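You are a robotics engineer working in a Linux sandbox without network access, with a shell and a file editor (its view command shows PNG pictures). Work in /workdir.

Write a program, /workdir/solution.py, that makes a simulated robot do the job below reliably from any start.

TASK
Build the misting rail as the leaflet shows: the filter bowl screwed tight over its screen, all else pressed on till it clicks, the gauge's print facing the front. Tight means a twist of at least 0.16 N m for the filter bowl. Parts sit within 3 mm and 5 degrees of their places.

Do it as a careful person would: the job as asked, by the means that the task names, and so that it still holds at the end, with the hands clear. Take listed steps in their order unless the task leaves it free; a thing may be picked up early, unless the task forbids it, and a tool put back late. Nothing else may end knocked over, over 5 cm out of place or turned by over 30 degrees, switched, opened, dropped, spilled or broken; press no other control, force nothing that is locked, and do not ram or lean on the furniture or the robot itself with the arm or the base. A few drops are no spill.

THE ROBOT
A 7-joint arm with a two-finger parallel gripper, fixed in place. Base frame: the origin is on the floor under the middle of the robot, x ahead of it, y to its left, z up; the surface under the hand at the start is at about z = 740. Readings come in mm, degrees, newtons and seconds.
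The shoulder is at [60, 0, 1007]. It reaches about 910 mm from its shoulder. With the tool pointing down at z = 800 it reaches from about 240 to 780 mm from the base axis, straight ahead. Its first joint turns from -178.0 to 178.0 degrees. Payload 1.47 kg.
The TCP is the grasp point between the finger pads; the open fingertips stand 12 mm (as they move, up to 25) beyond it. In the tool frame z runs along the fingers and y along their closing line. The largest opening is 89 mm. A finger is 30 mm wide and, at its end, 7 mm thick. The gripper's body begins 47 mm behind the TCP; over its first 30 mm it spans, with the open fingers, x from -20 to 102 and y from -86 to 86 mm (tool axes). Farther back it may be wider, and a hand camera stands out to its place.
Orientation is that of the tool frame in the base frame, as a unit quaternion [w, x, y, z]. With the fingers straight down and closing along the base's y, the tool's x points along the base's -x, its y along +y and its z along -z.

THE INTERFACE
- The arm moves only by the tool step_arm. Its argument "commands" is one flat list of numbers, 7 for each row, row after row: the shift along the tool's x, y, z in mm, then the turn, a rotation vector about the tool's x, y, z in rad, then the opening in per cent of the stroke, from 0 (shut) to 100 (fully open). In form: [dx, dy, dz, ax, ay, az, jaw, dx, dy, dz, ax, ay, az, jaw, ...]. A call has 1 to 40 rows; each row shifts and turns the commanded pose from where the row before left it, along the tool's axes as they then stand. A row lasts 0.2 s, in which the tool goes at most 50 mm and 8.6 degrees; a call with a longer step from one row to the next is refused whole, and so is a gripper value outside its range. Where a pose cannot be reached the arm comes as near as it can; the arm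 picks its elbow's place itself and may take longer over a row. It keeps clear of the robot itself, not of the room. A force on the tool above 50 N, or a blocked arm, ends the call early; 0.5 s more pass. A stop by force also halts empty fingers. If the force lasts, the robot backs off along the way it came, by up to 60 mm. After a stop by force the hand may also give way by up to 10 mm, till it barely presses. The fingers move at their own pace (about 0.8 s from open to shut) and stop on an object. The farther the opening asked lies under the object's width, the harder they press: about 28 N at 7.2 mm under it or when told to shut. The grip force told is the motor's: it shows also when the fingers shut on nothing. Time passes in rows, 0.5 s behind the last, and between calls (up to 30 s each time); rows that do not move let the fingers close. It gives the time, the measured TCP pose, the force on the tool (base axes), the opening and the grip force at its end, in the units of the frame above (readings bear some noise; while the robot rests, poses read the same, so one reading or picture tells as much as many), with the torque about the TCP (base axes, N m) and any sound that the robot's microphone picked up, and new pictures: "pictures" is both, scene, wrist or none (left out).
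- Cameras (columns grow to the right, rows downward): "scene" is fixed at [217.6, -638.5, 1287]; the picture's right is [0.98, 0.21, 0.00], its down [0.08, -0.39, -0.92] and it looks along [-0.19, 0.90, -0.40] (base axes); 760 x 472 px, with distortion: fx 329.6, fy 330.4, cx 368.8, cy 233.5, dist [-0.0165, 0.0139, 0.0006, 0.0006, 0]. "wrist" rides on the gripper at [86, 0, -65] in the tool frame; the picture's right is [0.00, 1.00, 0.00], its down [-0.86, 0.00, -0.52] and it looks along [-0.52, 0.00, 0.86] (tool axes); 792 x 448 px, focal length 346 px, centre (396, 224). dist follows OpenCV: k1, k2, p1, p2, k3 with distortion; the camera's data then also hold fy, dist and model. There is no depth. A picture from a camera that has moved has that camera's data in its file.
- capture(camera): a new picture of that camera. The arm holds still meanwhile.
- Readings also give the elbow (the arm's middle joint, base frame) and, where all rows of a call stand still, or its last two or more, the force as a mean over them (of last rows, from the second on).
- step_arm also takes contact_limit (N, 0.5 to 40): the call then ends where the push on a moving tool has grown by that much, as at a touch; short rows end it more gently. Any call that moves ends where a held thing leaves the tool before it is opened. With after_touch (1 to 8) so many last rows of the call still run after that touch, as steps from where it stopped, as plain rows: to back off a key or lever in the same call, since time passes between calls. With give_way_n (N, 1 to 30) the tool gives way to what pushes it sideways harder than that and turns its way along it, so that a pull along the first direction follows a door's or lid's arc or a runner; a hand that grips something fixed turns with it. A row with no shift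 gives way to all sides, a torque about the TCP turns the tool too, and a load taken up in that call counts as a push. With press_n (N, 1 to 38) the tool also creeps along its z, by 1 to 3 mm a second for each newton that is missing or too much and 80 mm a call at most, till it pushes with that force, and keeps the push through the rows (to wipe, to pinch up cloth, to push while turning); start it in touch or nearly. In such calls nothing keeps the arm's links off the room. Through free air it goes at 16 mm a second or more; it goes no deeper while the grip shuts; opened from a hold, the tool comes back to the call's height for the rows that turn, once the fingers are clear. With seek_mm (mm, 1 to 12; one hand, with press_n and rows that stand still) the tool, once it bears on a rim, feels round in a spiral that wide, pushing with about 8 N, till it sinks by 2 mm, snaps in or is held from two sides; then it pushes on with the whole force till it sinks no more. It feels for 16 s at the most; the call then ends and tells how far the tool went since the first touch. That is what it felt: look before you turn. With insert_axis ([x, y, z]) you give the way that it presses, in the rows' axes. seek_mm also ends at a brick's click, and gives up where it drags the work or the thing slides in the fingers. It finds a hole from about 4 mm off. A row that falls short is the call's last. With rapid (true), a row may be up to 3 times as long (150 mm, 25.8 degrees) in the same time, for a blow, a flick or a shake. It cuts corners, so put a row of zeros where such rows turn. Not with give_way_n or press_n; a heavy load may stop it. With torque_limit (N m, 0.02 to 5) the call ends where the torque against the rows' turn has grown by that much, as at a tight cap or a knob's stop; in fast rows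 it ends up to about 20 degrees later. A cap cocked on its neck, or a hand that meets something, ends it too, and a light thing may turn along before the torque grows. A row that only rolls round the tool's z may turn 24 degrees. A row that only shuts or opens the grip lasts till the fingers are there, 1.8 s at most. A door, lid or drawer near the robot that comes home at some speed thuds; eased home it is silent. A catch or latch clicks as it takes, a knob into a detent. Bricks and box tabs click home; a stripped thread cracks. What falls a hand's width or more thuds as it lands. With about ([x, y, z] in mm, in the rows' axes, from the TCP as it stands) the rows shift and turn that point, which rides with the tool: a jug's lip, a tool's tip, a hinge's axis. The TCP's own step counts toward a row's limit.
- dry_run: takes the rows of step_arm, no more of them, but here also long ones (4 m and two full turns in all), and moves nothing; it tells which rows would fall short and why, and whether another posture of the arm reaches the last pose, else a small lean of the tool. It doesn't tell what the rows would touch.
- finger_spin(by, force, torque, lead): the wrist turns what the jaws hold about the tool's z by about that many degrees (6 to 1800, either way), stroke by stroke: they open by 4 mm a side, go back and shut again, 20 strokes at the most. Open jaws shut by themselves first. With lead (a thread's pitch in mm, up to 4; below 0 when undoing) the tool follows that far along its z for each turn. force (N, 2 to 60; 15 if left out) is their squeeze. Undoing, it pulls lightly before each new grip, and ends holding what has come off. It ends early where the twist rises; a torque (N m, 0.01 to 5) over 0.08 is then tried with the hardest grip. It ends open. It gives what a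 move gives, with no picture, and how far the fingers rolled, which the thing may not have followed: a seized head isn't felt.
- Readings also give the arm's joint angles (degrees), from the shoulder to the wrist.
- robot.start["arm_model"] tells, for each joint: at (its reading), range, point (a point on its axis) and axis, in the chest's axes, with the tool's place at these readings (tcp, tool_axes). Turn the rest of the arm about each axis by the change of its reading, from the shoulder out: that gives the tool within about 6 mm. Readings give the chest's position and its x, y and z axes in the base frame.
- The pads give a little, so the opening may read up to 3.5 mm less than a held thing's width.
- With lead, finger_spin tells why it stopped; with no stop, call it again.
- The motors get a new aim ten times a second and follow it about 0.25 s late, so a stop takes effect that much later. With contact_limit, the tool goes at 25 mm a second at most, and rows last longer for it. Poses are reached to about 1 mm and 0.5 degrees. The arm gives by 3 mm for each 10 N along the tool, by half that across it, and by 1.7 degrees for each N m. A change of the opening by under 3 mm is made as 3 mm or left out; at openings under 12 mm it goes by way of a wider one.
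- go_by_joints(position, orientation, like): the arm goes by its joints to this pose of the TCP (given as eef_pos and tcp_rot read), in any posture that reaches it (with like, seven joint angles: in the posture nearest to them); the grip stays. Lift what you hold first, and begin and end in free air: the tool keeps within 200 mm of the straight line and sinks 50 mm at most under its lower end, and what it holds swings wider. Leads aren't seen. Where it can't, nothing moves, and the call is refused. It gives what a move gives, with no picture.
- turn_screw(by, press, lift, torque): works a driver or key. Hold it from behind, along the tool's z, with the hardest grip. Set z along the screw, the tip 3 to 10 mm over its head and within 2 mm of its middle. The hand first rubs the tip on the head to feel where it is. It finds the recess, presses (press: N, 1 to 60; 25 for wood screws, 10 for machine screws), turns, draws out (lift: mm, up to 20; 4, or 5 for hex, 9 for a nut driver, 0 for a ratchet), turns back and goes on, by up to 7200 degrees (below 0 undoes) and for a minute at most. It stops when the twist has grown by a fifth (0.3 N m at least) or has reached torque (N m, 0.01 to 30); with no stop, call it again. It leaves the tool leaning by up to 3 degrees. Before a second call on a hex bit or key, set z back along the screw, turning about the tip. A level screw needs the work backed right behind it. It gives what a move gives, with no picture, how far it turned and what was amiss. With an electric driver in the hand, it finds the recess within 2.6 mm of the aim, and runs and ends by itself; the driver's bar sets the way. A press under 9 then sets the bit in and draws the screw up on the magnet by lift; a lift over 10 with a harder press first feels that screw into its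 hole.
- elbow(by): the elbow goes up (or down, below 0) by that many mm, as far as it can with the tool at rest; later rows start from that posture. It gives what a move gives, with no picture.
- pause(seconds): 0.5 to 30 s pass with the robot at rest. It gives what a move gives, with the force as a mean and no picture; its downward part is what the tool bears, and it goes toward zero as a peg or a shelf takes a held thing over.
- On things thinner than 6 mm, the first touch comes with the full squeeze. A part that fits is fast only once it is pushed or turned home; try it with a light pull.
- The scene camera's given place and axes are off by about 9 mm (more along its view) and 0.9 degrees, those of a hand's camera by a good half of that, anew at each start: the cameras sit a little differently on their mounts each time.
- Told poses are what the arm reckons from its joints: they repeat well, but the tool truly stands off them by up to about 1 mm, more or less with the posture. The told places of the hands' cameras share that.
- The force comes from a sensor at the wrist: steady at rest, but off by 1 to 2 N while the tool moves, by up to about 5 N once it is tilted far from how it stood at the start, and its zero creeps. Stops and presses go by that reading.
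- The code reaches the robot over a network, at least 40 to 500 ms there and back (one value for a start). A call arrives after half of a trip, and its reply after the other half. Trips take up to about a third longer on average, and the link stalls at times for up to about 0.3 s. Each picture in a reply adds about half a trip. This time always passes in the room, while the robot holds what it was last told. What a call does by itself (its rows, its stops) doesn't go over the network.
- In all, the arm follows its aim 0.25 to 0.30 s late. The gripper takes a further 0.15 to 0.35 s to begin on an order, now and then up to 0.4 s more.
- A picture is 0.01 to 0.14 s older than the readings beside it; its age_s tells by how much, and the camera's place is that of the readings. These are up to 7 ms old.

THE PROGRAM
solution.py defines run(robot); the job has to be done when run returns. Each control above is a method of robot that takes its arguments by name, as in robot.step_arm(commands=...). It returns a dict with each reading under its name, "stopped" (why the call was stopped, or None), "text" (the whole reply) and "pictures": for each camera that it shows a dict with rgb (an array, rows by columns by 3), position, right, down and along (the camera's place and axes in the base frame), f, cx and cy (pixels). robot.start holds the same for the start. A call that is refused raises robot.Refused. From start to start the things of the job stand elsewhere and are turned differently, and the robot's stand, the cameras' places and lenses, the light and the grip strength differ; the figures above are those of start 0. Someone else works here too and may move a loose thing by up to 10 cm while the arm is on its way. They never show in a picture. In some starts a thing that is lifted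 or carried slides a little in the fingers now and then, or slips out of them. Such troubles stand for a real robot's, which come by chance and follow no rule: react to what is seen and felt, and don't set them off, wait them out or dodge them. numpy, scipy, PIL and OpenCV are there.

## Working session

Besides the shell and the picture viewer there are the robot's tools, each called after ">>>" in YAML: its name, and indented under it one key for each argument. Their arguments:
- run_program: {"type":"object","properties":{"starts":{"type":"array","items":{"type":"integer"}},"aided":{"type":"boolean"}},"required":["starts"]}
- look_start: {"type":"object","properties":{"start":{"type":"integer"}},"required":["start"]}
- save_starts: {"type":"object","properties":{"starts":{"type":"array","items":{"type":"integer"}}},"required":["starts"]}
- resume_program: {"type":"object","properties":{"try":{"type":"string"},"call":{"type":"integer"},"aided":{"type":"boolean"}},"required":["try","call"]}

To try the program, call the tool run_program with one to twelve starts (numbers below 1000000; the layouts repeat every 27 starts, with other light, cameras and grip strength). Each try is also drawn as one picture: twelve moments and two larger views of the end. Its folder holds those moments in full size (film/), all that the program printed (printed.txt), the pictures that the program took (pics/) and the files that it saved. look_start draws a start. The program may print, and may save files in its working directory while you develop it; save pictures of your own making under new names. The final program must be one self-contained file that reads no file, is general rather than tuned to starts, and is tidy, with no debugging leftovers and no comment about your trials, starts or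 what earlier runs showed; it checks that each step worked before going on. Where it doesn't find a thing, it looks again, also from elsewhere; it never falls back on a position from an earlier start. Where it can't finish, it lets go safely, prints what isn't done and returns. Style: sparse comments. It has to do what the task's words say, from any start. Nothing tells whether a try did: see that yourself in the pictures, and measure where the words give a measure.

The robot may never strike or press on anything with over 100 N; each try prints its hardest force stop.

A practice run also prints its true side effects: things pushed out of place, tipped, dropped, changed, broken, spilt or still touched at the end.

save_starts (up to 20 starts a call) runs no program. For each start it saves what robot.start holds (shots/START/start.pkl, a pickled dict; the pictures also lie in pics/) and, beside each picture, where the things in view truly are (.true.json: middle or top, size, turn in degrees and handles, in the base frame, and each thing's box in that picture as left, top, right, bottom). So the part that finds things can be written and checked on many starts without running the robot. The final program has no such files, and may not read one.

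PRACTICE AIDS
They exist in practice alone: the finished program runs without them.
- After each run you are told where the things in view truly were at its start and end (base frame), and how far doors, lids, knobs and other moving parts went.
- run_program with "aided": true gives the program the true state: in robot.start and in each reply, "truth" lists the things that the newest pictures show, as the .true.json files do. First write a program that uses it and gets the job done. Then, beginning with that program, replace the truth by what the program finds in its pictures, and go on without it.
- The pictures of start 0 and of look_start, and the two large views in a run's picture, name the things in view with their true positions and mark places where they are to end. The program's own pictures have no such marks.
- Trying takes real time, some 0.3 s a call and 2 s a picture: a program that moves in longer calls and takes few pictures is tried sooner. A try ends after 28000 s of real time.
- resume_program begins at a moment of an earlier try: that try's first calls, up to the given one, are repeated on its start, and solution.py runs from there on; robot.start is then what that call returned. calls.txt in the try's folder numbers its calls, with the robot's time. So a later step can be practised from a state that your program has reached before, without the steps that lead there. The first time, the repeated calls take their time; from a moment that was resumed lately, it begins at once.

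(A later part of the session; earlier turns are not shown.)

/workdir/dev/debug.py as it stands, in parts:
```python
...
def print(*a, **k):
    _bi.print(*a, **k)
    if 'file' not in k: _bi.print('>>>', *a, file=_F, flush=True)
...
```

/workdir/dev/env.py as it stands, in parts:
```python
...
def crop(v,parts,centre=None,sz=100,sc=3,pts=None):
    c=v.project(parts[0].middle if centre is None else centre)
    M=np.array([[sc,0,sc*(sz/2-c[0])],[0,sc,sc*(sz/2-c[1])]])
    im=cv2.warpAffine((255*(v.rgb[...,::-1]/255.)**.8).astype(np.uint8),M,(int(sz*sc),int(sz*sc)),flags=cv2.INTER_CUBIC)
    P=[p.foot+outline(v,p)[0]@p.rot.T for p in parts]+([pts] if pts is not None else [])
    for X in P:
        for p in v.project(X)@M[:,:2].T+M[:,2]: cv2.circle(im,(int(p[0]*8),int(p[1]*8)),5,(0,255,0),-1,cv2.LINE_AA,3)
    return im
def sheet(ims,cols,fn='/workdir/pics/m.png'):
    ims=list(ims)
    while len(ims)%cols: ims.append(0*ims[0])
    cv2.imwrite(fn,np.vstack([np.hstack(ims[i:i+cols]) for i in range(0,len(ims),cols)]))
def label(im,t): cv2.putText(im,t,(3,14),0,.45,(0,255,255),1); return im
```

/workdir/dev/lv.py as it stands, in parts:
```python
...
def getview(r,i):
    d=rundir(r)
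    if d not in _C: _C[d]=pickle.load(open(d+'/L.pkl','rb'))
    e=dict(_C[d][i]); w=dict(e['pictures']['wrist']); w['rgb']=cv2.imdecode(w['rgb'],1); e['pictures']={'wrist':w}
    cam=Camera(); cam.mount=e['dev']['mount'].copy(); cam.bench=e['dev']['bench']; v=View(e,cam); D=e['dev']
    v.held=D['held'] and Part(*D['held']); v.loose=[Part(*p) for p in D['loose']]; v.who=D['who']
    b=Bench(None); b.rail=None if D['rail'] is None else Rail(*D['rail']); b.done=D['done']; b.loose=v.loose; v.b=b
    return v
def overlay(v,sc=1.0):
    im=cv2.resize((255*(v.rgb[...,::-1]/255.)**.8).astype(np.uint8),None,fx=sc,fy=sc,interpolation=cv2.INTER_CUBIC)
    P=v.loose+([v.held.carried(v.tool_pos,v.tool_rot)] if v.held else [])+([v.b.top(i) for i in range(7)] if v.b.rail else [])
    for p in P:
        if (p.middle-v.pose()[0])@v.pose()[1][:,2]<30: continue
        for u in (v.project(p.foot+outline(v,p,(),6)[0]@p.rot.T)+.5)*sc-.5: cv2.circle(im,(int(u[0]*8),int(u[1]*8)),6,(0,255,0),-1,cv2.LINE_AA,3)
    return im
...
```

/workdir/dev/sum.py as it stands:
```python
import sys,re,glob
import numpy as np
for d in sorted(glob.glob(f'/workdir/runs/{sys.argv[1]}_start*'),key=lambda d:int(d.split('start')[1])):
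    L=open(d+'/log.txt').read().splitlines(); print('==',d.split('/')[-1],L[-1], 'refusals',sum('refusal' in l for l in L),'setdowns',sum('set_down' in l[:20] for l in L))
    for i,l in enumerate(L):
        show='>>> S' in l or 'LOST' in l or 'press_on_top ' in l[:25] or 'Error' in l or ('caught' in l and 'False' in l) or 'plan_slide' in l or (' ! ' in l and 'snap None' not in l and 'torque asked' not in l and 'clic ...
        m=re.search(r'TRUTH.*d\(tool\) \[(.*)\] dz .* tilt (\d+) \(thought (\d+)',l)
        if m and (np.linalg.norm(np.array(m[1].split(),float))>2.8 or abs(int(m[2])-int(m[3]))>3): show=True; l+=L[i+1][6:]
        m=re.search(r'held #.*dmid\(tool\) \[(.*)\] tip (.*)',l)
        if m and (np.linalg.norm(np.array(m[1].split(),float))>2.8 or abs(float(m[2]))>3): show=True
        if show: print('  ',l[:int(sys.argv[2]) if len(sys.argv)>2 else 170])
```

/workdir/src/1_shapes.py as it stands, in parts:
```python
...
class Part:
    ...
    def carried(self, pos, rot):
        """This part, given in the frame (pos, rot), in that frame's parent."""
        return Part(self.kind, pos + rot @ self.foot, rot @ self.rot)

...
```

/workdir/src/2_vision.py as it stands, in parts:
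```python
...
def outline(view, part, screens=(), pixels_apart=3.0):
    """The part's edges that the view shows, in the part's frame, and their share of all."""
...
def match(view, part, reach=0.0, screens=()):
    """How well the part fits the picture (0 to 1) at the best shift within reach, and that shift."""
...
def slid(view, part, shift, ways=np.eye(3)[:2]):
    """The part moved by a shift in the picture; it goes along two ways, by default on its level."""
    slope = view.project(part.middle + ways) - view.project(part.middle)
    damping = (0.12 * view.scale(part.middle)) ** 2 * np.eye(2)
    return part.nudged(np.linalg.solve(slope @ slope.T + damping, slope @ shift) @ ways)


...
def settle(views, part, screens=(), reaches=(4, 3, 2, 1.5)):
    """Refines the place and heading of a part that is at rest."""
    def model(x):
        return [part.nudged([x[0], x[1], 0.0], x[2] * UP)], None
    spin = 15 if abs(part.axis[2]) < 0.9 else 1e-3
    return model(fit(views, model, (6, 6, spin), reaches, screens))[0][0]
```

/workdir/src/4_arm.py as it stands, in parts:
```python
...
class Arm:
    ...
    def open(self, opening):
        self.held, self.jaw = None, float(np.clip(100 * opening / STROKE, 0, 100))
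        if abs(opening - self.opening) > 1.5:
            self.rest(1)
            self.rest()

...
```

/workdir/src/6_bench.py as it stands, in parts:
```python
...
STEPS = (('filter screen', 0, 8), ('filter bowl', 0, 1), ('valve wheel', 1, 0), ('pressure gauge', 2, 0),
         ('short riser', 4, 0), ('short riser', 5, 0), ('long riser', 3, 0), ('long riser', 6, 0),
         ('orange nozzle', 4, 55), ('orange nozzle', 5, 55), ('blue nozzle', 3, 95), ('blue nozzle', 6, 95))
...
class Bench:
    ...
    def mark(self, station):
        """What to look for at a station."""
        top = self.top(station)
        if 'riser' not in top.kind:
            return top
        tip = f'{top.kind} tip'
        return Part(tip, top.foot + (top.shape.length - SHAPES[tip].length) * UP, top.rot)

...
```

>>> run_program:
  starts: [0,1,2,4,5,6]
  aided: true

```text
start 0: the program ran to its end; ended at 1322 s after 655 calls; force stops 0; side effects: none; picture: runs/025_start0/film.png
truly, at the start (base frame, mm): mist manifold middle [560.0, 332.0, 768.0], turned -37.0 degrees; filter screen middle [288.0, 344.0, 757.0], turned -18.0 degrees; filter bowl middle [469.0, 578.0, 759.0], turned 60.0 degrees; valve wheel middle [285.0, 566.0, 753.0], turned -153.0 degrees; pressure gauge middle [387.0, 263.0, 755.0], turned 53.0 degrees; long riser middle [489.0, 235.0, 808.0], turned -74.0 degrees; blue nozzle middle [619.0, 71.0, 750.0], turned 152.0 degrees; short riser middle [525.0, 108.0, 788.0], turned -74.0 degrees; orange nozzle middle [659.0, 23.0, 750.0], turned 17.0 degrees; short riser middle [513.0, 151.0, 788.0], turned -74.0 degrees; orange nozzle middle [837.0, 147.0, 750.0], turned 123.0 degrees; long riser middle [501.0, 193.0, 808.0], turned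 -74.0 degrees; blue nozzle middle [557.0, -14.0, 750.0], turned -85.0 degrees; blue seedling pot middle [154.0, 522.0, 787.0], turned 54.0 degrees; pink seedling pot middle [214.0, 603.0, 787.0], turned 36.0 degrees; sight cap middle [55.0, 564.0, 765.0], turned -45.0 degrees
truly, at the end (base frame, mm): mist manifold middle [560.0, 331.0, 768.0], turned -37.0 degrees; filter screen middle [453.0, 409.0, 801.0], turned -21.0 degrees; filter bowl middle [454.0, 410.0, 804.0], turned -124.0 degrees; valve wheel middle [498.0, 377.0, 789.0], turned -150.0 degrees; pressure gauge middle [542.0, 345.0, 791.0], turned -36.0 degrees; long riser middle [582.0, 315.0, 830.0], turned -72.0 degrees; blue nozzle middle [619.0, 71.0, 750.0], turned 152.0 degrees; short riser middle [616.0, 290.0, 810.0], turned -60.0 degrees; orange nozzle middle [616.0, 290.0, 845.0], turned -129.0 degrees; short riser middle [650.0, 265.0, 810.0], turned -82.0 degrees; orange nozzle middle [335.0, 444.0, 750.0], turned -45.0 degrees; long riser middle [684.0, 240.0, 830.0], turned -72.0 degrees; blue nozzle middle [557.0, -14.0, 750.0], turned -85.0 degrees; blue seedling pot middle [154.0, 522.0, 787.0], turned 54.0 degrees; pink seedling pot middle [214.0, 603.0, 787.0], turned 36.0 degrees; yellow seedling pot middle [285.0, 674.0, 787.0], turned 45.0 degrees
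Setback: the place on the manifold cannot be seen.
Setback: the place on the manifold cannot be seen.
Setback: the place on the manifold cannot be seen.
Setback: the place on the manifold cannot be seen.
Setback: the place on the manifold cannot be seen.
Setback: the place on the manifold cannot be seen.
Setback: the place on the manifold cannot be seen.
Not fitted: orange nozzle, blue nozzle, blue nozzle

start 1: the program ran to its end; ended at 672 s after 372 calls; force stops 0; side effects: none; picture: runs/025_start1/film.png
truly, at the start (base frame, mm): mist manifold middle [617.0, 322.0, 768.0], turned -109.0 degrees; filter screen middle [493.0, 547.0, 757.0], turned -119.0 degrees; filter bowl middle [689.0, 584.0, 767.0], turned -68.0 degrees; valve wheel middle [461.0, 608.0, 753.0], turned 117.0 degrees; pressure gauge middle [420.0, 382.0, 755.0], turned -50.0 degrees; long riser middle [478.0, 307.0, 808.0], turned -94.0 degrees; blue nozzle middle [409.0, -14.0, 750.0], turned -22.0 degrees; short riser middle [469.0, 175.0, 788.0], turned -94.0 degrees; orange nozzle middle [471.0, 67.0, 750.0], turned -71.0 degrees; short riser middle [472.0, 219.0, 788.0], turned -94.0 degrees; orange nozzle middle [632.0, 102.0, 750.0], turned 35.0 degrees; long riser middle [475.0, 263.0, 808.0], turned -94.0 degrees; blue nozzle middle [394.0, 210.0, 750.0], turned 177.0 degrees; peg strip middle [473.0, 241.0, 753.0], turned -94.0 degrees
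truly, at the end (base frame, mm): mist manifold middle [596.0, 271.0, 768.0], turned -108.0 degrees; filter screen middle [636.0, 396.0, 801.0], turned -132.0 degrees; filter bowl middle [693.0, 581.0, 767.0], turned -65.0 degrees; valve wheel middle [461.0, 608.0, 753.0], turned 117.0 degrees; pressure gauge middle [420.0, 382.0, 755.0], turned -50.0 degrees; long riser middle [478.0, 307.0, 808.0], turned -94.0 degrees; blue nozzle middle [409.0, -14.0, 750.0], turned -22.0 degrees; short riser middle [469.0, 175.0, 788.0], turned -94.0 degrees; orange nozzle middle [471.0, 67.0, 750.0], turned -71.0 degrees; short riser middle [472.0, 219.0, 788.0], turned -94.0 degrees; orange nozzle middle [632.0, 102.0, 750.0], turned 35.0 degrees; long riser middle [475.0, 263.0, 808.0], turned -94.0 degrees; blue nozzle middle [394.0, 210.0, 750.0], turned 177.0 degrees
Setback: the filter bowl is not where it was seen.
Setback: the filter bowl is not where it was seen.
Setback: the filter bowl is not where it was seen.
Setback: the filter bowl is not where it was seen.
Setback: the filter bowl was not found.
Setback: the filter bowl was not found.
Setback: the filter bowl was not found.
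Not fitted: filter bowl, valve wheel, pressure gauge, short riser, short riser, long riser, long riser, orange nozzle, orange nozzle, blue nozzle, blue nozzle

start 2: the program ran to its end; ended at 1081 s after 580 calls; force stops 0; side effects: none; picture: runs/025_start2/film.png
truly, at the start (base frame, mm): mist manifold middle [301.0, 501.0, 768.0], turned -171.0 degrees; filter screen middle [-11.0, 559.0, 757.0], turned -84.0 degrees; filter bowl middle [68.0, 569.0, 759.0], turned 10.0 degrees; valve wheel middle [-10.0, 621.0, 753.0], turned -34.0 degrees; pressure gauge middle [132.0, 314.0, 755.0], turned 46.0 degrees; long riser middle [321.0, 385.0, 808.0], turned -25.0 degrees; blue nozzle middle [525.0, 478.0, 750.0], turned -87.0 degrees; short riser middle [441.0, 329.0, 788.0], turned -25.0 degrees; orange nozzle middle [580.0, 399.0, 750.0], turned -64.0 degrees; short riser middle [401.0, 347.0, 788.0], turned -25.0 degrees; orange nozzle middle [587.0, 343.0, 750.0], turned -2.0 degrees; long riser middle [361.0, 366.0, 808.0], turned -25.0 degrees; blue nozzle middle [521.0, 295.0, 750.0], turned -18.0 degrees; peg strip middle [381.0, 357.0, 753.0], turned -25.0 degrees; misting rail leaflet middle [378.0, 720.0, 873.0], turned 2.0 degrees
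truly, at the end (base frame, mm): mist manifold middle [301.0, 501.0, 768.0], turned -171.0 degrees; filter screen middle [431.0, 522.0, 801.0], turned -126.0 degrees; filter bowl middle [432.0, 522.0, 804.0], turned -48.0 degrees; valve wheel middle [377.0, 514.0, 789.0], turned 22.0 degrees; pressure gauge middle [323.0, 505.0, 791.0], turned -170.0 degrees; long riser middle [149.0, 477.0, 830.0], turned 4.0 degrees; blue nozzle middle [149.0, 477.0, 887.0], turned 131.0 degrees; short riser middle [232.0, 490.0, 810.0], turned 3.0 degrees; orange nozzle middle [191.0, 484.0, 845.0], turned -171.0 degrees; short riser middle [191.0, 484.0, 810.0], turned -6.0 degrees; orange nozzle middle [232.0, 490.0, 845.0], turned -74.0 degrees; long riser middle [274.0, 497.0, 830.0], turned -5.0 degrees; blue nozzle middle [274.0, 497.0, 885.0], turned -33.0 degrees
Setback: the filter bowl left the fingers.
Setback: the valve wheel left the fingers.
The misting rail is built.

start 4: the program ran to its end; ended at 971 s after 507 calls; force stops 0; side effects: none; picture: runs/025_start4/film.png
truly, at the start (base frame, mm): mist manifold middle [469.0, 287.0, 768.0], turned 134.0 degrees; filter screen middle [227.0, 351.0, 757.0], turned -110.0 degrees; filter bowl middle [433.0, 543.0, 767.0], turned -83.0 degrees; valve wheel middle [250.0, 547.0, 753.0], turned 166.0 degrees; pressure gauge middle [223.0, 271.0, 755.0], turned -104.0 degrees; long riser middle [362.0, 196.0, 808.0], turned -29.0 degrees; blue nozzle middle [617.0, 276.0, 750.0], turned -27.0 degrees; short riser middle [477.0, 131.0, 788.0], turned -29.0 degrees; orange nozzle middle [594.0, 52.0, 750.0], turned -14.0 degrees; short riser middle [438.0, 153.0, 788.0], turned -29.0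 degrees; orange nozzle middle [332.0, 139.0, 750.0], turned -16.0 degrees; long riser middle [400.0, 174.0, 808.0], turned -29.0 degrees; blue nozzle middle [539.0, 85.0, 750.0], turned -153.0 degrees; peg strip middle [419.0, 164.0, 753.0], turned -29.0 degrees
truly, at the end (base frame, mm): mist manifold middle [468.0, 287.0, 768.0], turned 135.0 degrees; filter screen middle [560.0, 192.0, 801.0], turned -157.0 degrees; filter bowl middle [561.0, 193.0, 804.0], turned -113.0 degrees; valve wheel middle [522.0, 232.0, 789.0], turned 170.0 degrees; pressure gauge middle [484.0, 271.0, 791.0], turned 135.0 degrees; long riser middle [449.0, 307.0, 830.0], turned -25.0 degrees; blue nozzle middle [449.0, 307.0, 886.0], turned -26.0 degrees; short riser middle [419.0, 336.0, 810.0], turned -5.0 degrees; orange nozzle middle [419.0, 336.0, 845.0], turned -136.0 degrees; orange nozzle middle [390.0, 366.0, 845.0], turned 135.0 degrees
The misting rail is built.

start 5: the program ran to its end; ended at 1096 s after 579 calls; force stops 0; side effects: none; picture: runs/025_start5/film.png
truly, at the start (base frame, mm): mist manifold middle [724.0, 224.0, 768.0], turned 90.0 degrees; filter screen middle [688.0, 568.0, 757.0], turned -126.0 degrees; filter bowl middle [662.0, 472.0, 759.0], turned 44.0 degrees; valve wheel middle [519.0, 428.0, 753.0], turned -18.0 degrees; pressure gauge middle [586.0, 357.0, 755.0], turned 36.0 degrees; long riser middle [525.0, 269.0, 808.0], turned -104.0 degrees; blue nozzle middle [616.0, 264.0, 750.0], turned -83.0 degrees; short riser middle [492.0, 141.0, 788.0], turned -104.0 degrees; orange nozzle middle [553.0, 19.0, 750.0], turned 113.0 degrees; short riser middle [503.0, 183.0, 788.0], turned -104.0 degrees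; orange nozzle middle [620.0, 195.0, 750.0], turned 22.0 degrees; long riser middle [514.0, 226.0, 808.0], turned -104.0 degrees; blue nozzle middle [438.0, 12.0, 750.0], turned -14.0 degrees; peg strip middle [509.0, 205.0, 753.0], turned -104.0 degrees
truly, at the end (base frame, mm): mist manifold middle [724.0, 224.0, 768.0], turned 90.0 degrees; filter screen middle [723.0, 92.0, 801.0], turned -166.0 degrees; filter bowl middle [723.0, 92.0, 804.0], turned -57.0 degrees; valve wheel middle [724.0, 147.0, 789.0], turned -58.0 degrees; pressure gauge middle [724.0, 202.0, 791.0], turned 90.0 degrees; long riser middle [724.0, 252.0, 830.0], turned -4.0 degrees; blue nozzle middle [724.0, 252.0, 885.0], turned -160.0 degrees; short riser middle [724.0, 294.0, 810.0], turned -14.0 degrees; orange nozzle middle [724.0, 336.0, 845.0], turned 176.0 degrees; short riser middle [724.0, 336.0, 810.0], turned -83.0 degrees; orange nozzle middle [724.0, 294.0, 845.0], turned -178.0 degrees; long riser middle [724.0, 378.0, 830.0], turned -20.0 degrees; blue nozzle middle [724.0, 378.0, 885.0], turned -151.0 degrees
Setback: the long riser left the fingers.
The misting rail is built.

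start 6: the program ran to its end; ended at 1082 s after 600 calls; force stops 0; side effects: none; picture: runs/025_start6/film.png
truly, at the start (base frame, mm): mist manifold middle [659.0, 234.0, 768.0], turned -93.0 degrees; filter screen middle [568.0, 485.0, 757.0], turned -139.0 degrees; filter bowl middle [658.0, 497.0, 759.0], turned 10.0 degrees; valve wheel middle [550.0, 160.0, 753.0], turned -105.0 degrees; pressure gauge middle [492.0, 424.0, 755.0], turned -136.0 degrees; long riser middle [458.0, 281.0, 808.0], turned -90.0 degrees; blue nozzle middle [573.0, -16.0, 750.0], turned 76.0 degrees; short riser middle [458.0, 149.0, 788.0], turned -90.0 degrees; orange nozzle middle [525.0, 73.0, 750.0], turned 60.0 degrees; short riser middle [458.0, 193.0, 788.0], turned -90.0 degrees; orange nozzle middle [437.0, -43.0, 750.0], turned -174.0 degrees; long riser middle [458.0, 237.0, 808.0], turned -90.0 degrees; blue nozzle middle [478.0, 58.0, 750.0], turned 155.0 degrees; peg strip middle [458.0, 215.0, 753.0], turned -90.0 degrees; misting rail leaflet middle [845.0, 216.0, 873.0], turned -84.0 degrees
truly, at the end (base frame, mm): mist manifold middle [650.0, 230.0, 768.0], turned -93.0 degrees; filter screen middle [656.0, 361.0, 801.0], turned -151.0 degrees; filter bowl middle [656.0, 362.0, 804.0], turned -127.0 degrees; valve wheel middle [654.0, 307.0, 789.0], turned -118.0 degrees; pressure gauge middle [651.0, 252.0, 791.0], turned -93.0 degrees; long riser middle [649.0, 202.0, 830.0], turned -102.0 degrees; blue nozzle middle [649.0, 202.0, 885.0], turned 139.0 degrees; short riser middle [647.0, 160.0, 810.0], turned -91.0 degrees; orange nozzle middle [647.0, 160.0, 845.0], turned -161.0 degrees; short riser middle [645.0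, 118.0, 810.0], turned -112.0 degrees; orange nozzle middle [645.0, 118.0, 845.0], turned -80.0 degrees; long riser middle [643.0, 76.0, 830.0], turned -112.0 degrees; blue nozzle middle [643.0, 76.0, 885.0], turned -81.0 degrees
Setback: the filter bowl is not where it was seen.
The misting rail is built.
```

```bash
cd /workdir; sort -n /tmp/memlog | tail -1; python dev/sum.py 025 190; for s in 2 4; do grep -A12 "plan (blue" runs/025_start$s/log.txt | grep -v "plan\|shut\|sight " | cut -c1-120; done
```

```text
2448
== 025_start0 [1322] END done 9 cpu 110 refusals 0 setdowns 10
   [842]   held #48 m0.59 dmid(tool) [-0.6 -0.2 -0.8] tip -10.2
   [846]   TRUTH #49 orange nozzle d(tool) [ 0.2  0.  -0.1] dz 0.2 tilt 3 (thought 10) lean 50  held #49 m0.56 dmid(tool) [-1.   0.1 -0.9] tip 0.0
   >>> Setback: the place on the manifold cannot be seen.
   [860]   TRUTH #50 orange nozzle d(tool) [ 1.9 -0.5  0.4] dz -1.4 tilt 97 (thought 90) lean 50  held #50 m0.58 dmid(tool) [1.4 0.  1.4] tip -0.0
   >>> Setback: the place on the manifold cannot be seen.
   [935]   TRUTH #56 orange nozzle d(tool) [ 0.1 -0.1  0.1] dz -0.1 tilt 85 (thought 90) lean 60  held #56 m0.43 dmid(tool) [ 0.2 -0.3  0.2] tip -0.0
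   >>> Setback: the place on the manifold cannot be seen.
   >>> Setback: the place on the manifold cannot be seen.
   >>> Setback: the place on the manifold cannot be seen.
   >>> Setback: the place on the manifold cannot be seen.
   >>> Setback: the place on the manifold cannot be seen.
== 025_start1 [672] END done 1 cpu 101 refusals 3 setdowns 0
   [83] plan_slide (696.00) -> ([-20. -65.   0.] () .)  
   >>> Setback: the filter bowl is not where it was seen.
   >>> Setback: the filter bowl is not where it was seen.
   >>> Setback: the filter bowl is not where it was seen.
   >>> Setback: the filter bowl is not where it was seen.
   >>> Setback: the filter bowl was not found.
   >>> Setback: the filter bowl was not found.
   >>> Setback: the filter bowl was not found.
== 025_start2 [1081] END done 12 cpu 74 refusals 5 setdowns 1
   [225]    ! None stopped in row 7: the held thing left the tool; the commanded pose is now the measured one
   [225]   LOST filter bowl from [ 71.7 570.7 771.5] at [ 71.7 570.8 816.3] ['take', 'rise', '_g', 'glide', 'send', '_c', 'call'] 2, 25.3, 64.9, 55.1] | elbow: [119.0, 213.0, 1206.0] | joints a
   >>> Setback: the filter bowl left the fingers.
   [452]    ! None stopped in row 7: the held thing left the tool; the commanded pose is now the measured one
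   [452]   LOST valve wheel from [-10.8 621.6 773.9] at [-10.9 621.6 819.2] ['take', 'rise', '_g', 'glide', 'send', '_c', 'call'] .4, -1.1, 54.5, 136.8] | elbow: [37.9, 224.0, 1201.3] | joints 
   >>> Setback: the valve wheel left the fingers.
== 025_start4 [971] END done 12 cpu 45 refusals 1 setdowns 0
   [659]   TRUTH #40 orange nozzle d(tool) [-1.9  1.7 -1.7] dz -0.8 tilt 0 (thought 0) lean 60  held #40 m0.59 dmid(tool) [-1.2 -0.6 -1.1] tip -0.0
   [662]   TRUTH #41 orange nozzle d(tool) [-1.2  2.7 -1. ] dz -0.6 tilt 0 (thought 0) lean 60  held #41 m0.62 dmid(tool) [0.  0.1 0. ] tip -0.0
   [819]   TRUTH #46 blue nozzle d(tool) [-1.4 -0.  -2.7] dz -0.7 tilt 1 (thought 0) lean 75  held #46 m0.64 dmid(tool) [-0.2  0.1 -0.2] tip -0.0
   [840] caught  -> False z 884.3 
   [859] caught  -> False z 884.4 
== 025_start5 [1096] END done 12 cpu 60 refusals 2 setdowns 3
   [682]    ! None stopped in row 5: the held thing left the tool; the commanded pose is now the measured one
   [682]   LOST long riser from [516.7 234.4 860.5] at [516.4 233.9 897.2] ['take', 'rise', '_g', 'glide', 'send', '_c', 'call'] 7, -17.7, 83.8, 140.9] | elbow: [206.0, 119.9, 1237.0] | joints 
   >>> Setback: the long riser left the fingers.
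== 025_start6 [1082] END done 12 cpu 68 refusals 3 setdowns 3
   [84] plan_slide (696.00) -> ([-10. -10.   0.] () .)  
   [162]   TRUTH #22 filter screen d(tool) [ 2.  -0.5 -2.3] dz 2.3 tilt 1 (thought 0) lean -0  held #22 m0.43 dmid(tool) [-1.2  1.  -1.2] tip 0.0
   >>> Setback: the filter bowl is not where it was seen.
   [901] caught  -> False z 844.0 
[939]   refusal go_by_joints it found no way there; nothing moved [ 32.8  21.7   0.2 108.1   0.5  50.1  50.1] [  23.7   
[958]   TRUTH #69 blue nozzle d(tool) [-0.1 -0.8 -0.6] dz -0.1 tilt 0 (thought 0) lean 90
[958]   held #69 m0.60 dmid(tool) [-0.6  0.6 -0.6] tip -0.0
[958] sight_support  -> ([ 1.4 -0.1  0. ] .)  
[966]   feel True left [-0.6 -0.2 15.3] F [ 0.4 -0.6  0.4]
[967]   bear 5: moved [ 0.2  0.  -1.8] F [ 0.3 -0.9  4.2] 1s
[968]   bear 0: moved [ 0.1 -0.1  1.8] F [ 0.1 -0.1  0.2] 1s
[976] caught  -> True z 880.1 
[976]   press from depth allowance 13.1
[983]    ! snap None
--
[1015]   refusal go_by_joints it found no way there; nothing moved [ 40.1  24.7   1.8  64.7  11.2  81.6 128. ] [107.9  5
[1029]   refusal go_by_joints it found no way there; nothing moved [102.9  53.1  -0.8  58.9 -47.2 128.2 135.1] [107.3  5
[1040]   TRUTH #71 blue nozzle d(tool) [ 0.9 -0.9 -1.5] dz 1.3 tilt 3 (thought 0) lean 75
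[1040]   held #71 m0.70 dmid(tool) [-1.5 -0.6 -1.5] tip 0.0
[1040] sight_support  -> ([-0.8 -0.2  0. ] .)  
[1048]   feel True left [ 0.7  0.2 13.8] F [ 0.9 -1.3  0.6]
[1051]   bear 5: moved [ 0.4 -1.  -3. ] F [ 0.8 -1.4  4.2] 3s
[1052]   bear 0: moved [ 0.2 -0.2  1.6] F [1.4 0.4 0.6] 1s
[1061] caught  -> True z 878.2 
[1061]   press from depth allowance 11.2
[795]   refusal go_by_joints it found no way there; nothing moved [19.8 47.3  4.  72.2  9.  70.5 45.9] [   7.4   48.1   
[815]   TRUTH #45 blue nozzle d(tool) [-0.5 -0.6 -2.6] dz 0.2 tilt 1 (thought 0) lean 75
[815]   held #45 m0.61 dmid(tool) [-0.1 -0.4 -0.1] tip -0.0
[819]   TRUTH #46 blue nozzle d(tool) [-1.4 -0.  -2.7] dz -0.7 tilt 1 (thought 0) lean 75
[819]   held #46 m0.64 dmid(tool) [-0.2  0.1 -0.2] tip -0.0
[823]   TRUTH #47 blue nozzle d(tool) [-0.8 -0.1 -2.5] dz -0.2 tilt 1 (thought 0) lean 75
[823]   held #47 m0.60 dmid(tool) [ 0.1 -0.   0.1] tip -0.0
[823] sight_support  -> ([0. 0. 0.] .)  
[832]   feel True left [-0.2  0.  18.3] F [ 0.8 -0.   0.5]
[833]   bear 5: moved [0.1 0.2 0. ] F [-0.4 -1.   5.8] 2s
--
[915]   feel True left [-0.2  0.8 -0.4] F [-0.1 -0.1  1. ]
[930]   TRUTH #49 blue nozzle d(tool) [-2.5 -0.1 -0.2] dz -2.4 tilt 0 (thought 0) lean 75
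[930]   held #49 m0.63 dmid(tool) [-1.5  0.7 -1.4] tip -0.0
[934]   TRUTH #50 blue nozzle d(tool) [-1.8 -0.   0.8] dz -1.9 tilt 0 (thought 0) lean 75
[934]   held #50 m0.62 dmid(tool) [-0.2 -0.3 -0.2] tip -0.0
[938]   TRUTH #51 blue nozzle d(tool) [-1.4  0.1  0.7] dz -1.5 tilt 0 (thought 0) lean 75
[938]   held #51 m0.63 dmid(tool) [0.1 0.3 0.1] tip -0.0
[938] sight_support  -> ([0. 0. 0.] .)  
[943]   feel True left [ 0.2 -0.5 18.1] F [-1.4 -1.1  0.9]
[946]   bear 5: moved [-1.  -1.  -2.7] F [-0.6 -0.1  3.8] 3s
```

```bash
cd /workdir && tail -12 runs/025_start2/log.txt | cut -c1-150; echo; sed -n '/^\[823\] sight_support/,/^\[915\]/p' runs/025_start4/log.txt | cut -c1-150; tail -12 runs/025_start4/log.txt | cut -c1-150; echo;  sed -n '/plan (filter bowl/,/^\[3[0-9][0-9]\]/p' runs/025_start1/log.txt | cut -c1-220 | head -24; grep -B6 -A3 ">>> S" runs/025_start6/log.txt | cut -c1-200
```

```text
[1040] sight_support  -> ([-0.8 -0.2  0. ] .)  
[1048]   feel True left [ 0.7  0.2 13.8] F [ 0.9 -1.3  0.6]
[1051]   bear 5: moved [ 0.4 -1.  -3. ] F [ 0.8 -1.4  4.2] 3s
[1052]   bear 0: moved [ 0.2 -0.2  1.6] F [1.4 0.4 0.6] 1s
[1061] caught  -> True z 878.2 
[1061]   press from depth allowance 11.2
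[1066]    ! snap None
[1066]   bear 30: moved [ 0.4 -0.1 -9.3] F [-0.8 -0.4 12.1] 5s
[1074]   LANDED blue nozzle lean 75 err x -1.7 y -0.4 z 0.0
[1074]   bear 0.5: moved [0. 0. 0.] F [-0.2  0.1  1.4] 0s
>>> The misting rail is built.
[1081] END done 12 cpu 74

[823] sight_support  -> ([0. 0. 0.] .)  
[832]   feel True left [-0.2  0.  18.3] F [ 0.8 -0.   0.5]
[833]   bear 5: moved [0.1 0.2 0. ] F [-0.4 -1.   5.8] 2s
[834]   bear 0: moved [-0.1 -0.2  1.3] F [-0.1 -0.1  0. ] 1s
[840] caught  -> False z 884.3 
[849]   feel True left [ 0.4  0.1 18.9] F [ 0.8 -0.   0.6]
[852]   bear 5: moved [-0.5 -0.2  0.1] F [0.7 0.2 4.1] 3s
[853]   bear 0: moved [ 0.1 -0.3  1.2] F [ 0.1 -0.1 -0.1] 1s
[859] caught  -> False z 884.4 
[868]   feel True left [ 0.1 -0.5 16.3] F [ 0.8 -2.1  0.3]
[872]   bear 5: moved [-0.5 -1.2 -3.3] F [-0.3 -0.4  4.5] 4s
[874]   bear 0: moved [-0.3  0.   1.1] F [1.4 1.2 0.5] 1s
[881] caught  -> True z 880.3 
[881]   press from depth allowance 13.3
[887]    ! snap None
[887]   bear 30: moved [ 0.  -0.1 -9.1] F [0.4 0.1 9.4] 6s
[890]   LANDED blue nozzle lean 75 err x -2.1 y -1.8 z 1.8
[890]   bear 0.5: moved [0. 0. 0.] F [ 0.2 -0.4 -0.1] 0s
[895] plan (blue nozzle@[552.3  92.7 750. ]/[-0.89, -0.45, 0.0] blue nozzle@[360.8 398.2 871. ] ()) -> (hold(75,w20,c1.1) . . None)  
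[906] sight  -> (0.73 blue nozzle@[552.   92.1 750. ]/[-0.89, -0.46, 0.0]) #48 
[915]   feel True left [-0.2  0.8 -0.4] F [-0.1 -0.1  1. ]
[938] sight_support  -> ([0. 0. 0.] .)  
[943]   feel True left [ 0.2 -0.5 18.1] F [-1.4 -1.1  0.9]
[946]   bear 5: moved [-1.  -1.  -2.7] F [-0.6 -0.1  3.8] 3s
[947]   bear 0: moved [-0.3  0.2  1.5] F [0.8 0.1 0.6] 1s
[954] caught  -> True z 881.3 
[954]   press from depth allowance 14.3
[961]    ! snap None
[961]   bear 30: moved [ 0.4  0.  -8.6] F [-0.6  0.1 12.2] 7s
[964]   LANDED blue nozzle lean 75 err x -0.6 y 1.8 z 1.9
[964]   bear 0.5: moved [0. 0. 0.] F [0.2 1.5 0.3] 0s
>>> The misting rail is built.
[971] END done 12 cpu 45

[189] plan (filter bowl@[690.2 584.1 740. ] filter bowl@[638.  396.9 777. ] ()) -> (hold(45,w38,c0.4) . . filter bowl@[516. 408. 740.])  
[199] sight  -> (0.00 None) #23 
>>> Setback: the filter bowl is not where it was seen.
[204]   feel False left [ 0.5 -0.5 -4.9] F [-0.1  0.  -0.3]
[213] adopt  -> None [] 7s
[213] plan (filter bowl@[694.1 581.2 740. ] filter bowl@[638.  396.9 777. ] ()) -> (hold(45,w38,c0.4) . . filter bowl@[516. 408. 740.])  
[226] sight  -> (0.00 None) #27 
>>> Setback: the filter bowl is not where it was seen.
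[240] adopt  -> None [] 7s
[240] plan (filter bowl@[694.1 581.  740. ] filter bowl@[638.  396.9 777. ] ()) -> (hold(45,w38,c0.4) . . filter bowl@[516. 408. 740.])  
[253] sight  -> (0.00 None) #31 
>>> Setback: the filter bowl is not where it was seen.
[267] adopt  -> None [] 7s
[267] plan (filter bowl@[694.2 581.2 740. ] filter bowl@[638.  396.9 777. ] ()) -> (hold(45,w38,c0.4) . . filter bowl@[516. 408. 740.])  
[280] sight  -> (0.00 None) #35 
>>> Setback: the filter bowl is not where it was seen.
[294] adopt  -> None ['filter bowl'] 5s
[345] adopt  -> None ['filter bowl'] 5s
[214]   held #24 m0.53 dmid(tool) [-0.4  0.3 -0.4] tip 0.0
[223]   feel True left [0.8 0.5 9.2] F [-0.6 -0.7  0.5]
[223]   bear 0.5: moved [0. 0. 0.] F [0.1 0.  0.5] 0s
[228] set_down  -> None filter bowl@[540.1 375.9 759.3]/[-0.0, -1.0, 0.0] 
[228] plan (filter bowl@[540.1 375.9 759.3]/[-0.0, -1.0, 0.0] filter bowl@[655.4 363.1 777. ] ()) -> (hold(60,w38,c0.4) . . filter bowl@[540. 348. 740.])  
[233] sight  -> (0.15 filter bowl@[556.8 399.6 759.3]/[-0.23, -0.97, 0.0]) #25 
>>> Setback: the filter bowl is not where it was seen.
[250] adopt  -> None [] 4s
[250] plan (filter bowl@[569.5 429.4 759.3]/[-0.62, -0.78, 0.0] filter bowl@[655.4 363.1 777. ] ()) -> (hold(-90,w38,c0.5) . . filter bowl@[496.9  19.1 759.3]/[0.71, -0.71, 0.0])  6s
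[265] sight  -> (0.64 filter bowl@[569.9 428.6 759.3]/[-0.63, -0.78, 0.0]) #29 
```

```bash
cd /workdir && cat > /tmp/q10.py <<'E'
exec(open('/workdir/dev/lv.py').read().split("if __name__")[0])
ims=[]
for r,i in (('025_start0',47),('025_start0',48),('025_start0',49),('025_start4',45),('025_start4',46),('025_start4',47)):
    v=getview(r,i); st=STEPS[v.b.done][1]; sup=v.b.mark(st); scr=[v.held.carried(v.tool_pos,v.tool_rot)]
    m,sh=match(v,sup,6,scr); print(r,i,v.who[-3:],outline(v,sup,scr)[2],m,sh, m and settle([v], slid(v, sup, sh), scr, (3, 2, 1.5)).foot - sup.foot)
    ims+=[label(crop(v,[],sup.middle,140,2),f'{r} {i}'),crop(v,[sup],sup.middle,140,2)]
sheet(ims[::2]+ims[1::2],6)
E
python /tmp/q10.py
```

```text
Traceback (most recent call last):
  File "/tmp/q10.py", line 4, in <module>
    v=getview(r,i); st=STEPS[v.b.done][1]; sup=v.b.mark(st); scr=[v.held.carried(v.tool_pos,v.tool_rot)]
                                                                  ^^^^^^^^^^^^^^
AttributeError: 'NoneType' object has no attribute 'carried'
```

View /workdir/pics/m.png

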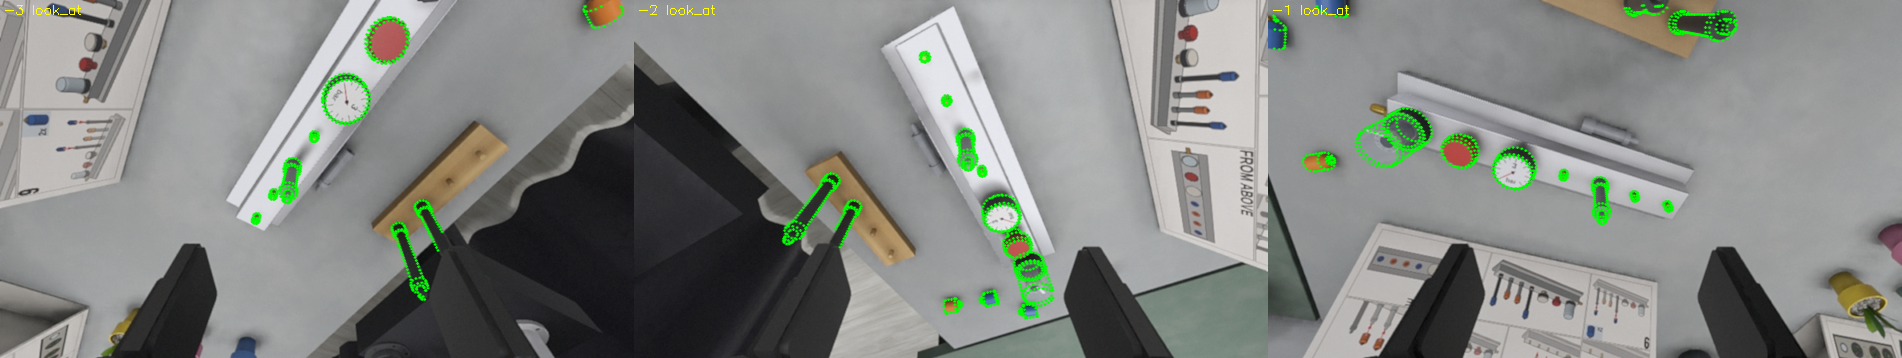

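```bash
cd /workdir && sed -i "s/('025_start0',47),('025_start0',48),('025_start0',49)/('025_start0',48),('025_start0',49),('025_start0',54)/" /tmp/q10.py && cat >> /tmp/q10.py <<'E'
top=np.vstack([np.hstack(ims[::2]),np.hstack(ims[1::2])])
bot=np.hstack([cv2.resize(overlay(getview(r,i),1),(840,475)) for r,i in (('025_start0',49),('025_start1',27))])
cv2.imwrite('/workdir/pics/m.png',np.vstack([top,bot]))
v=getview('025_start1',27); a=[p for p in v.loose if 'bowl' in p.kind][0]; print(match(v,a,14),outline(v,a)[2])
E
python /tmp/q10.py
```

```text
025_start0 48 ['sight_support', 'check_held', 'look'] 0.4846153846153846 0.5952084630355552 [0.   7.89] [-1.09 -3.18  0.  ]
025_start0 49 ['sight_support', 'check_held', 'look'] 0.2755905511811024 None [0. 0.] None
025_start0 54 ['sight_support', 'check_held', 'look'] 0.45384615384615384 0.6498406883710945 [-1.    1.78] [-0.64 -0.5   0.  ]
025_start4 45 ['sight_support', 'check_held', 'look'] 1.0 0.6587352949028539 [-3.83 -3.83] [-2.31 -0.72  0.  ]
025_start4 46 ['sight_support', 'check_held', 'look'] 0.1870967741935484 None [0. 0.] None
025_start4 47 ['sight_support', 'check_held', 'look'] 0.0 None [0. 0.] None
(0.01782335046260437, array([-0.49,  1.49])) 1.0
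```

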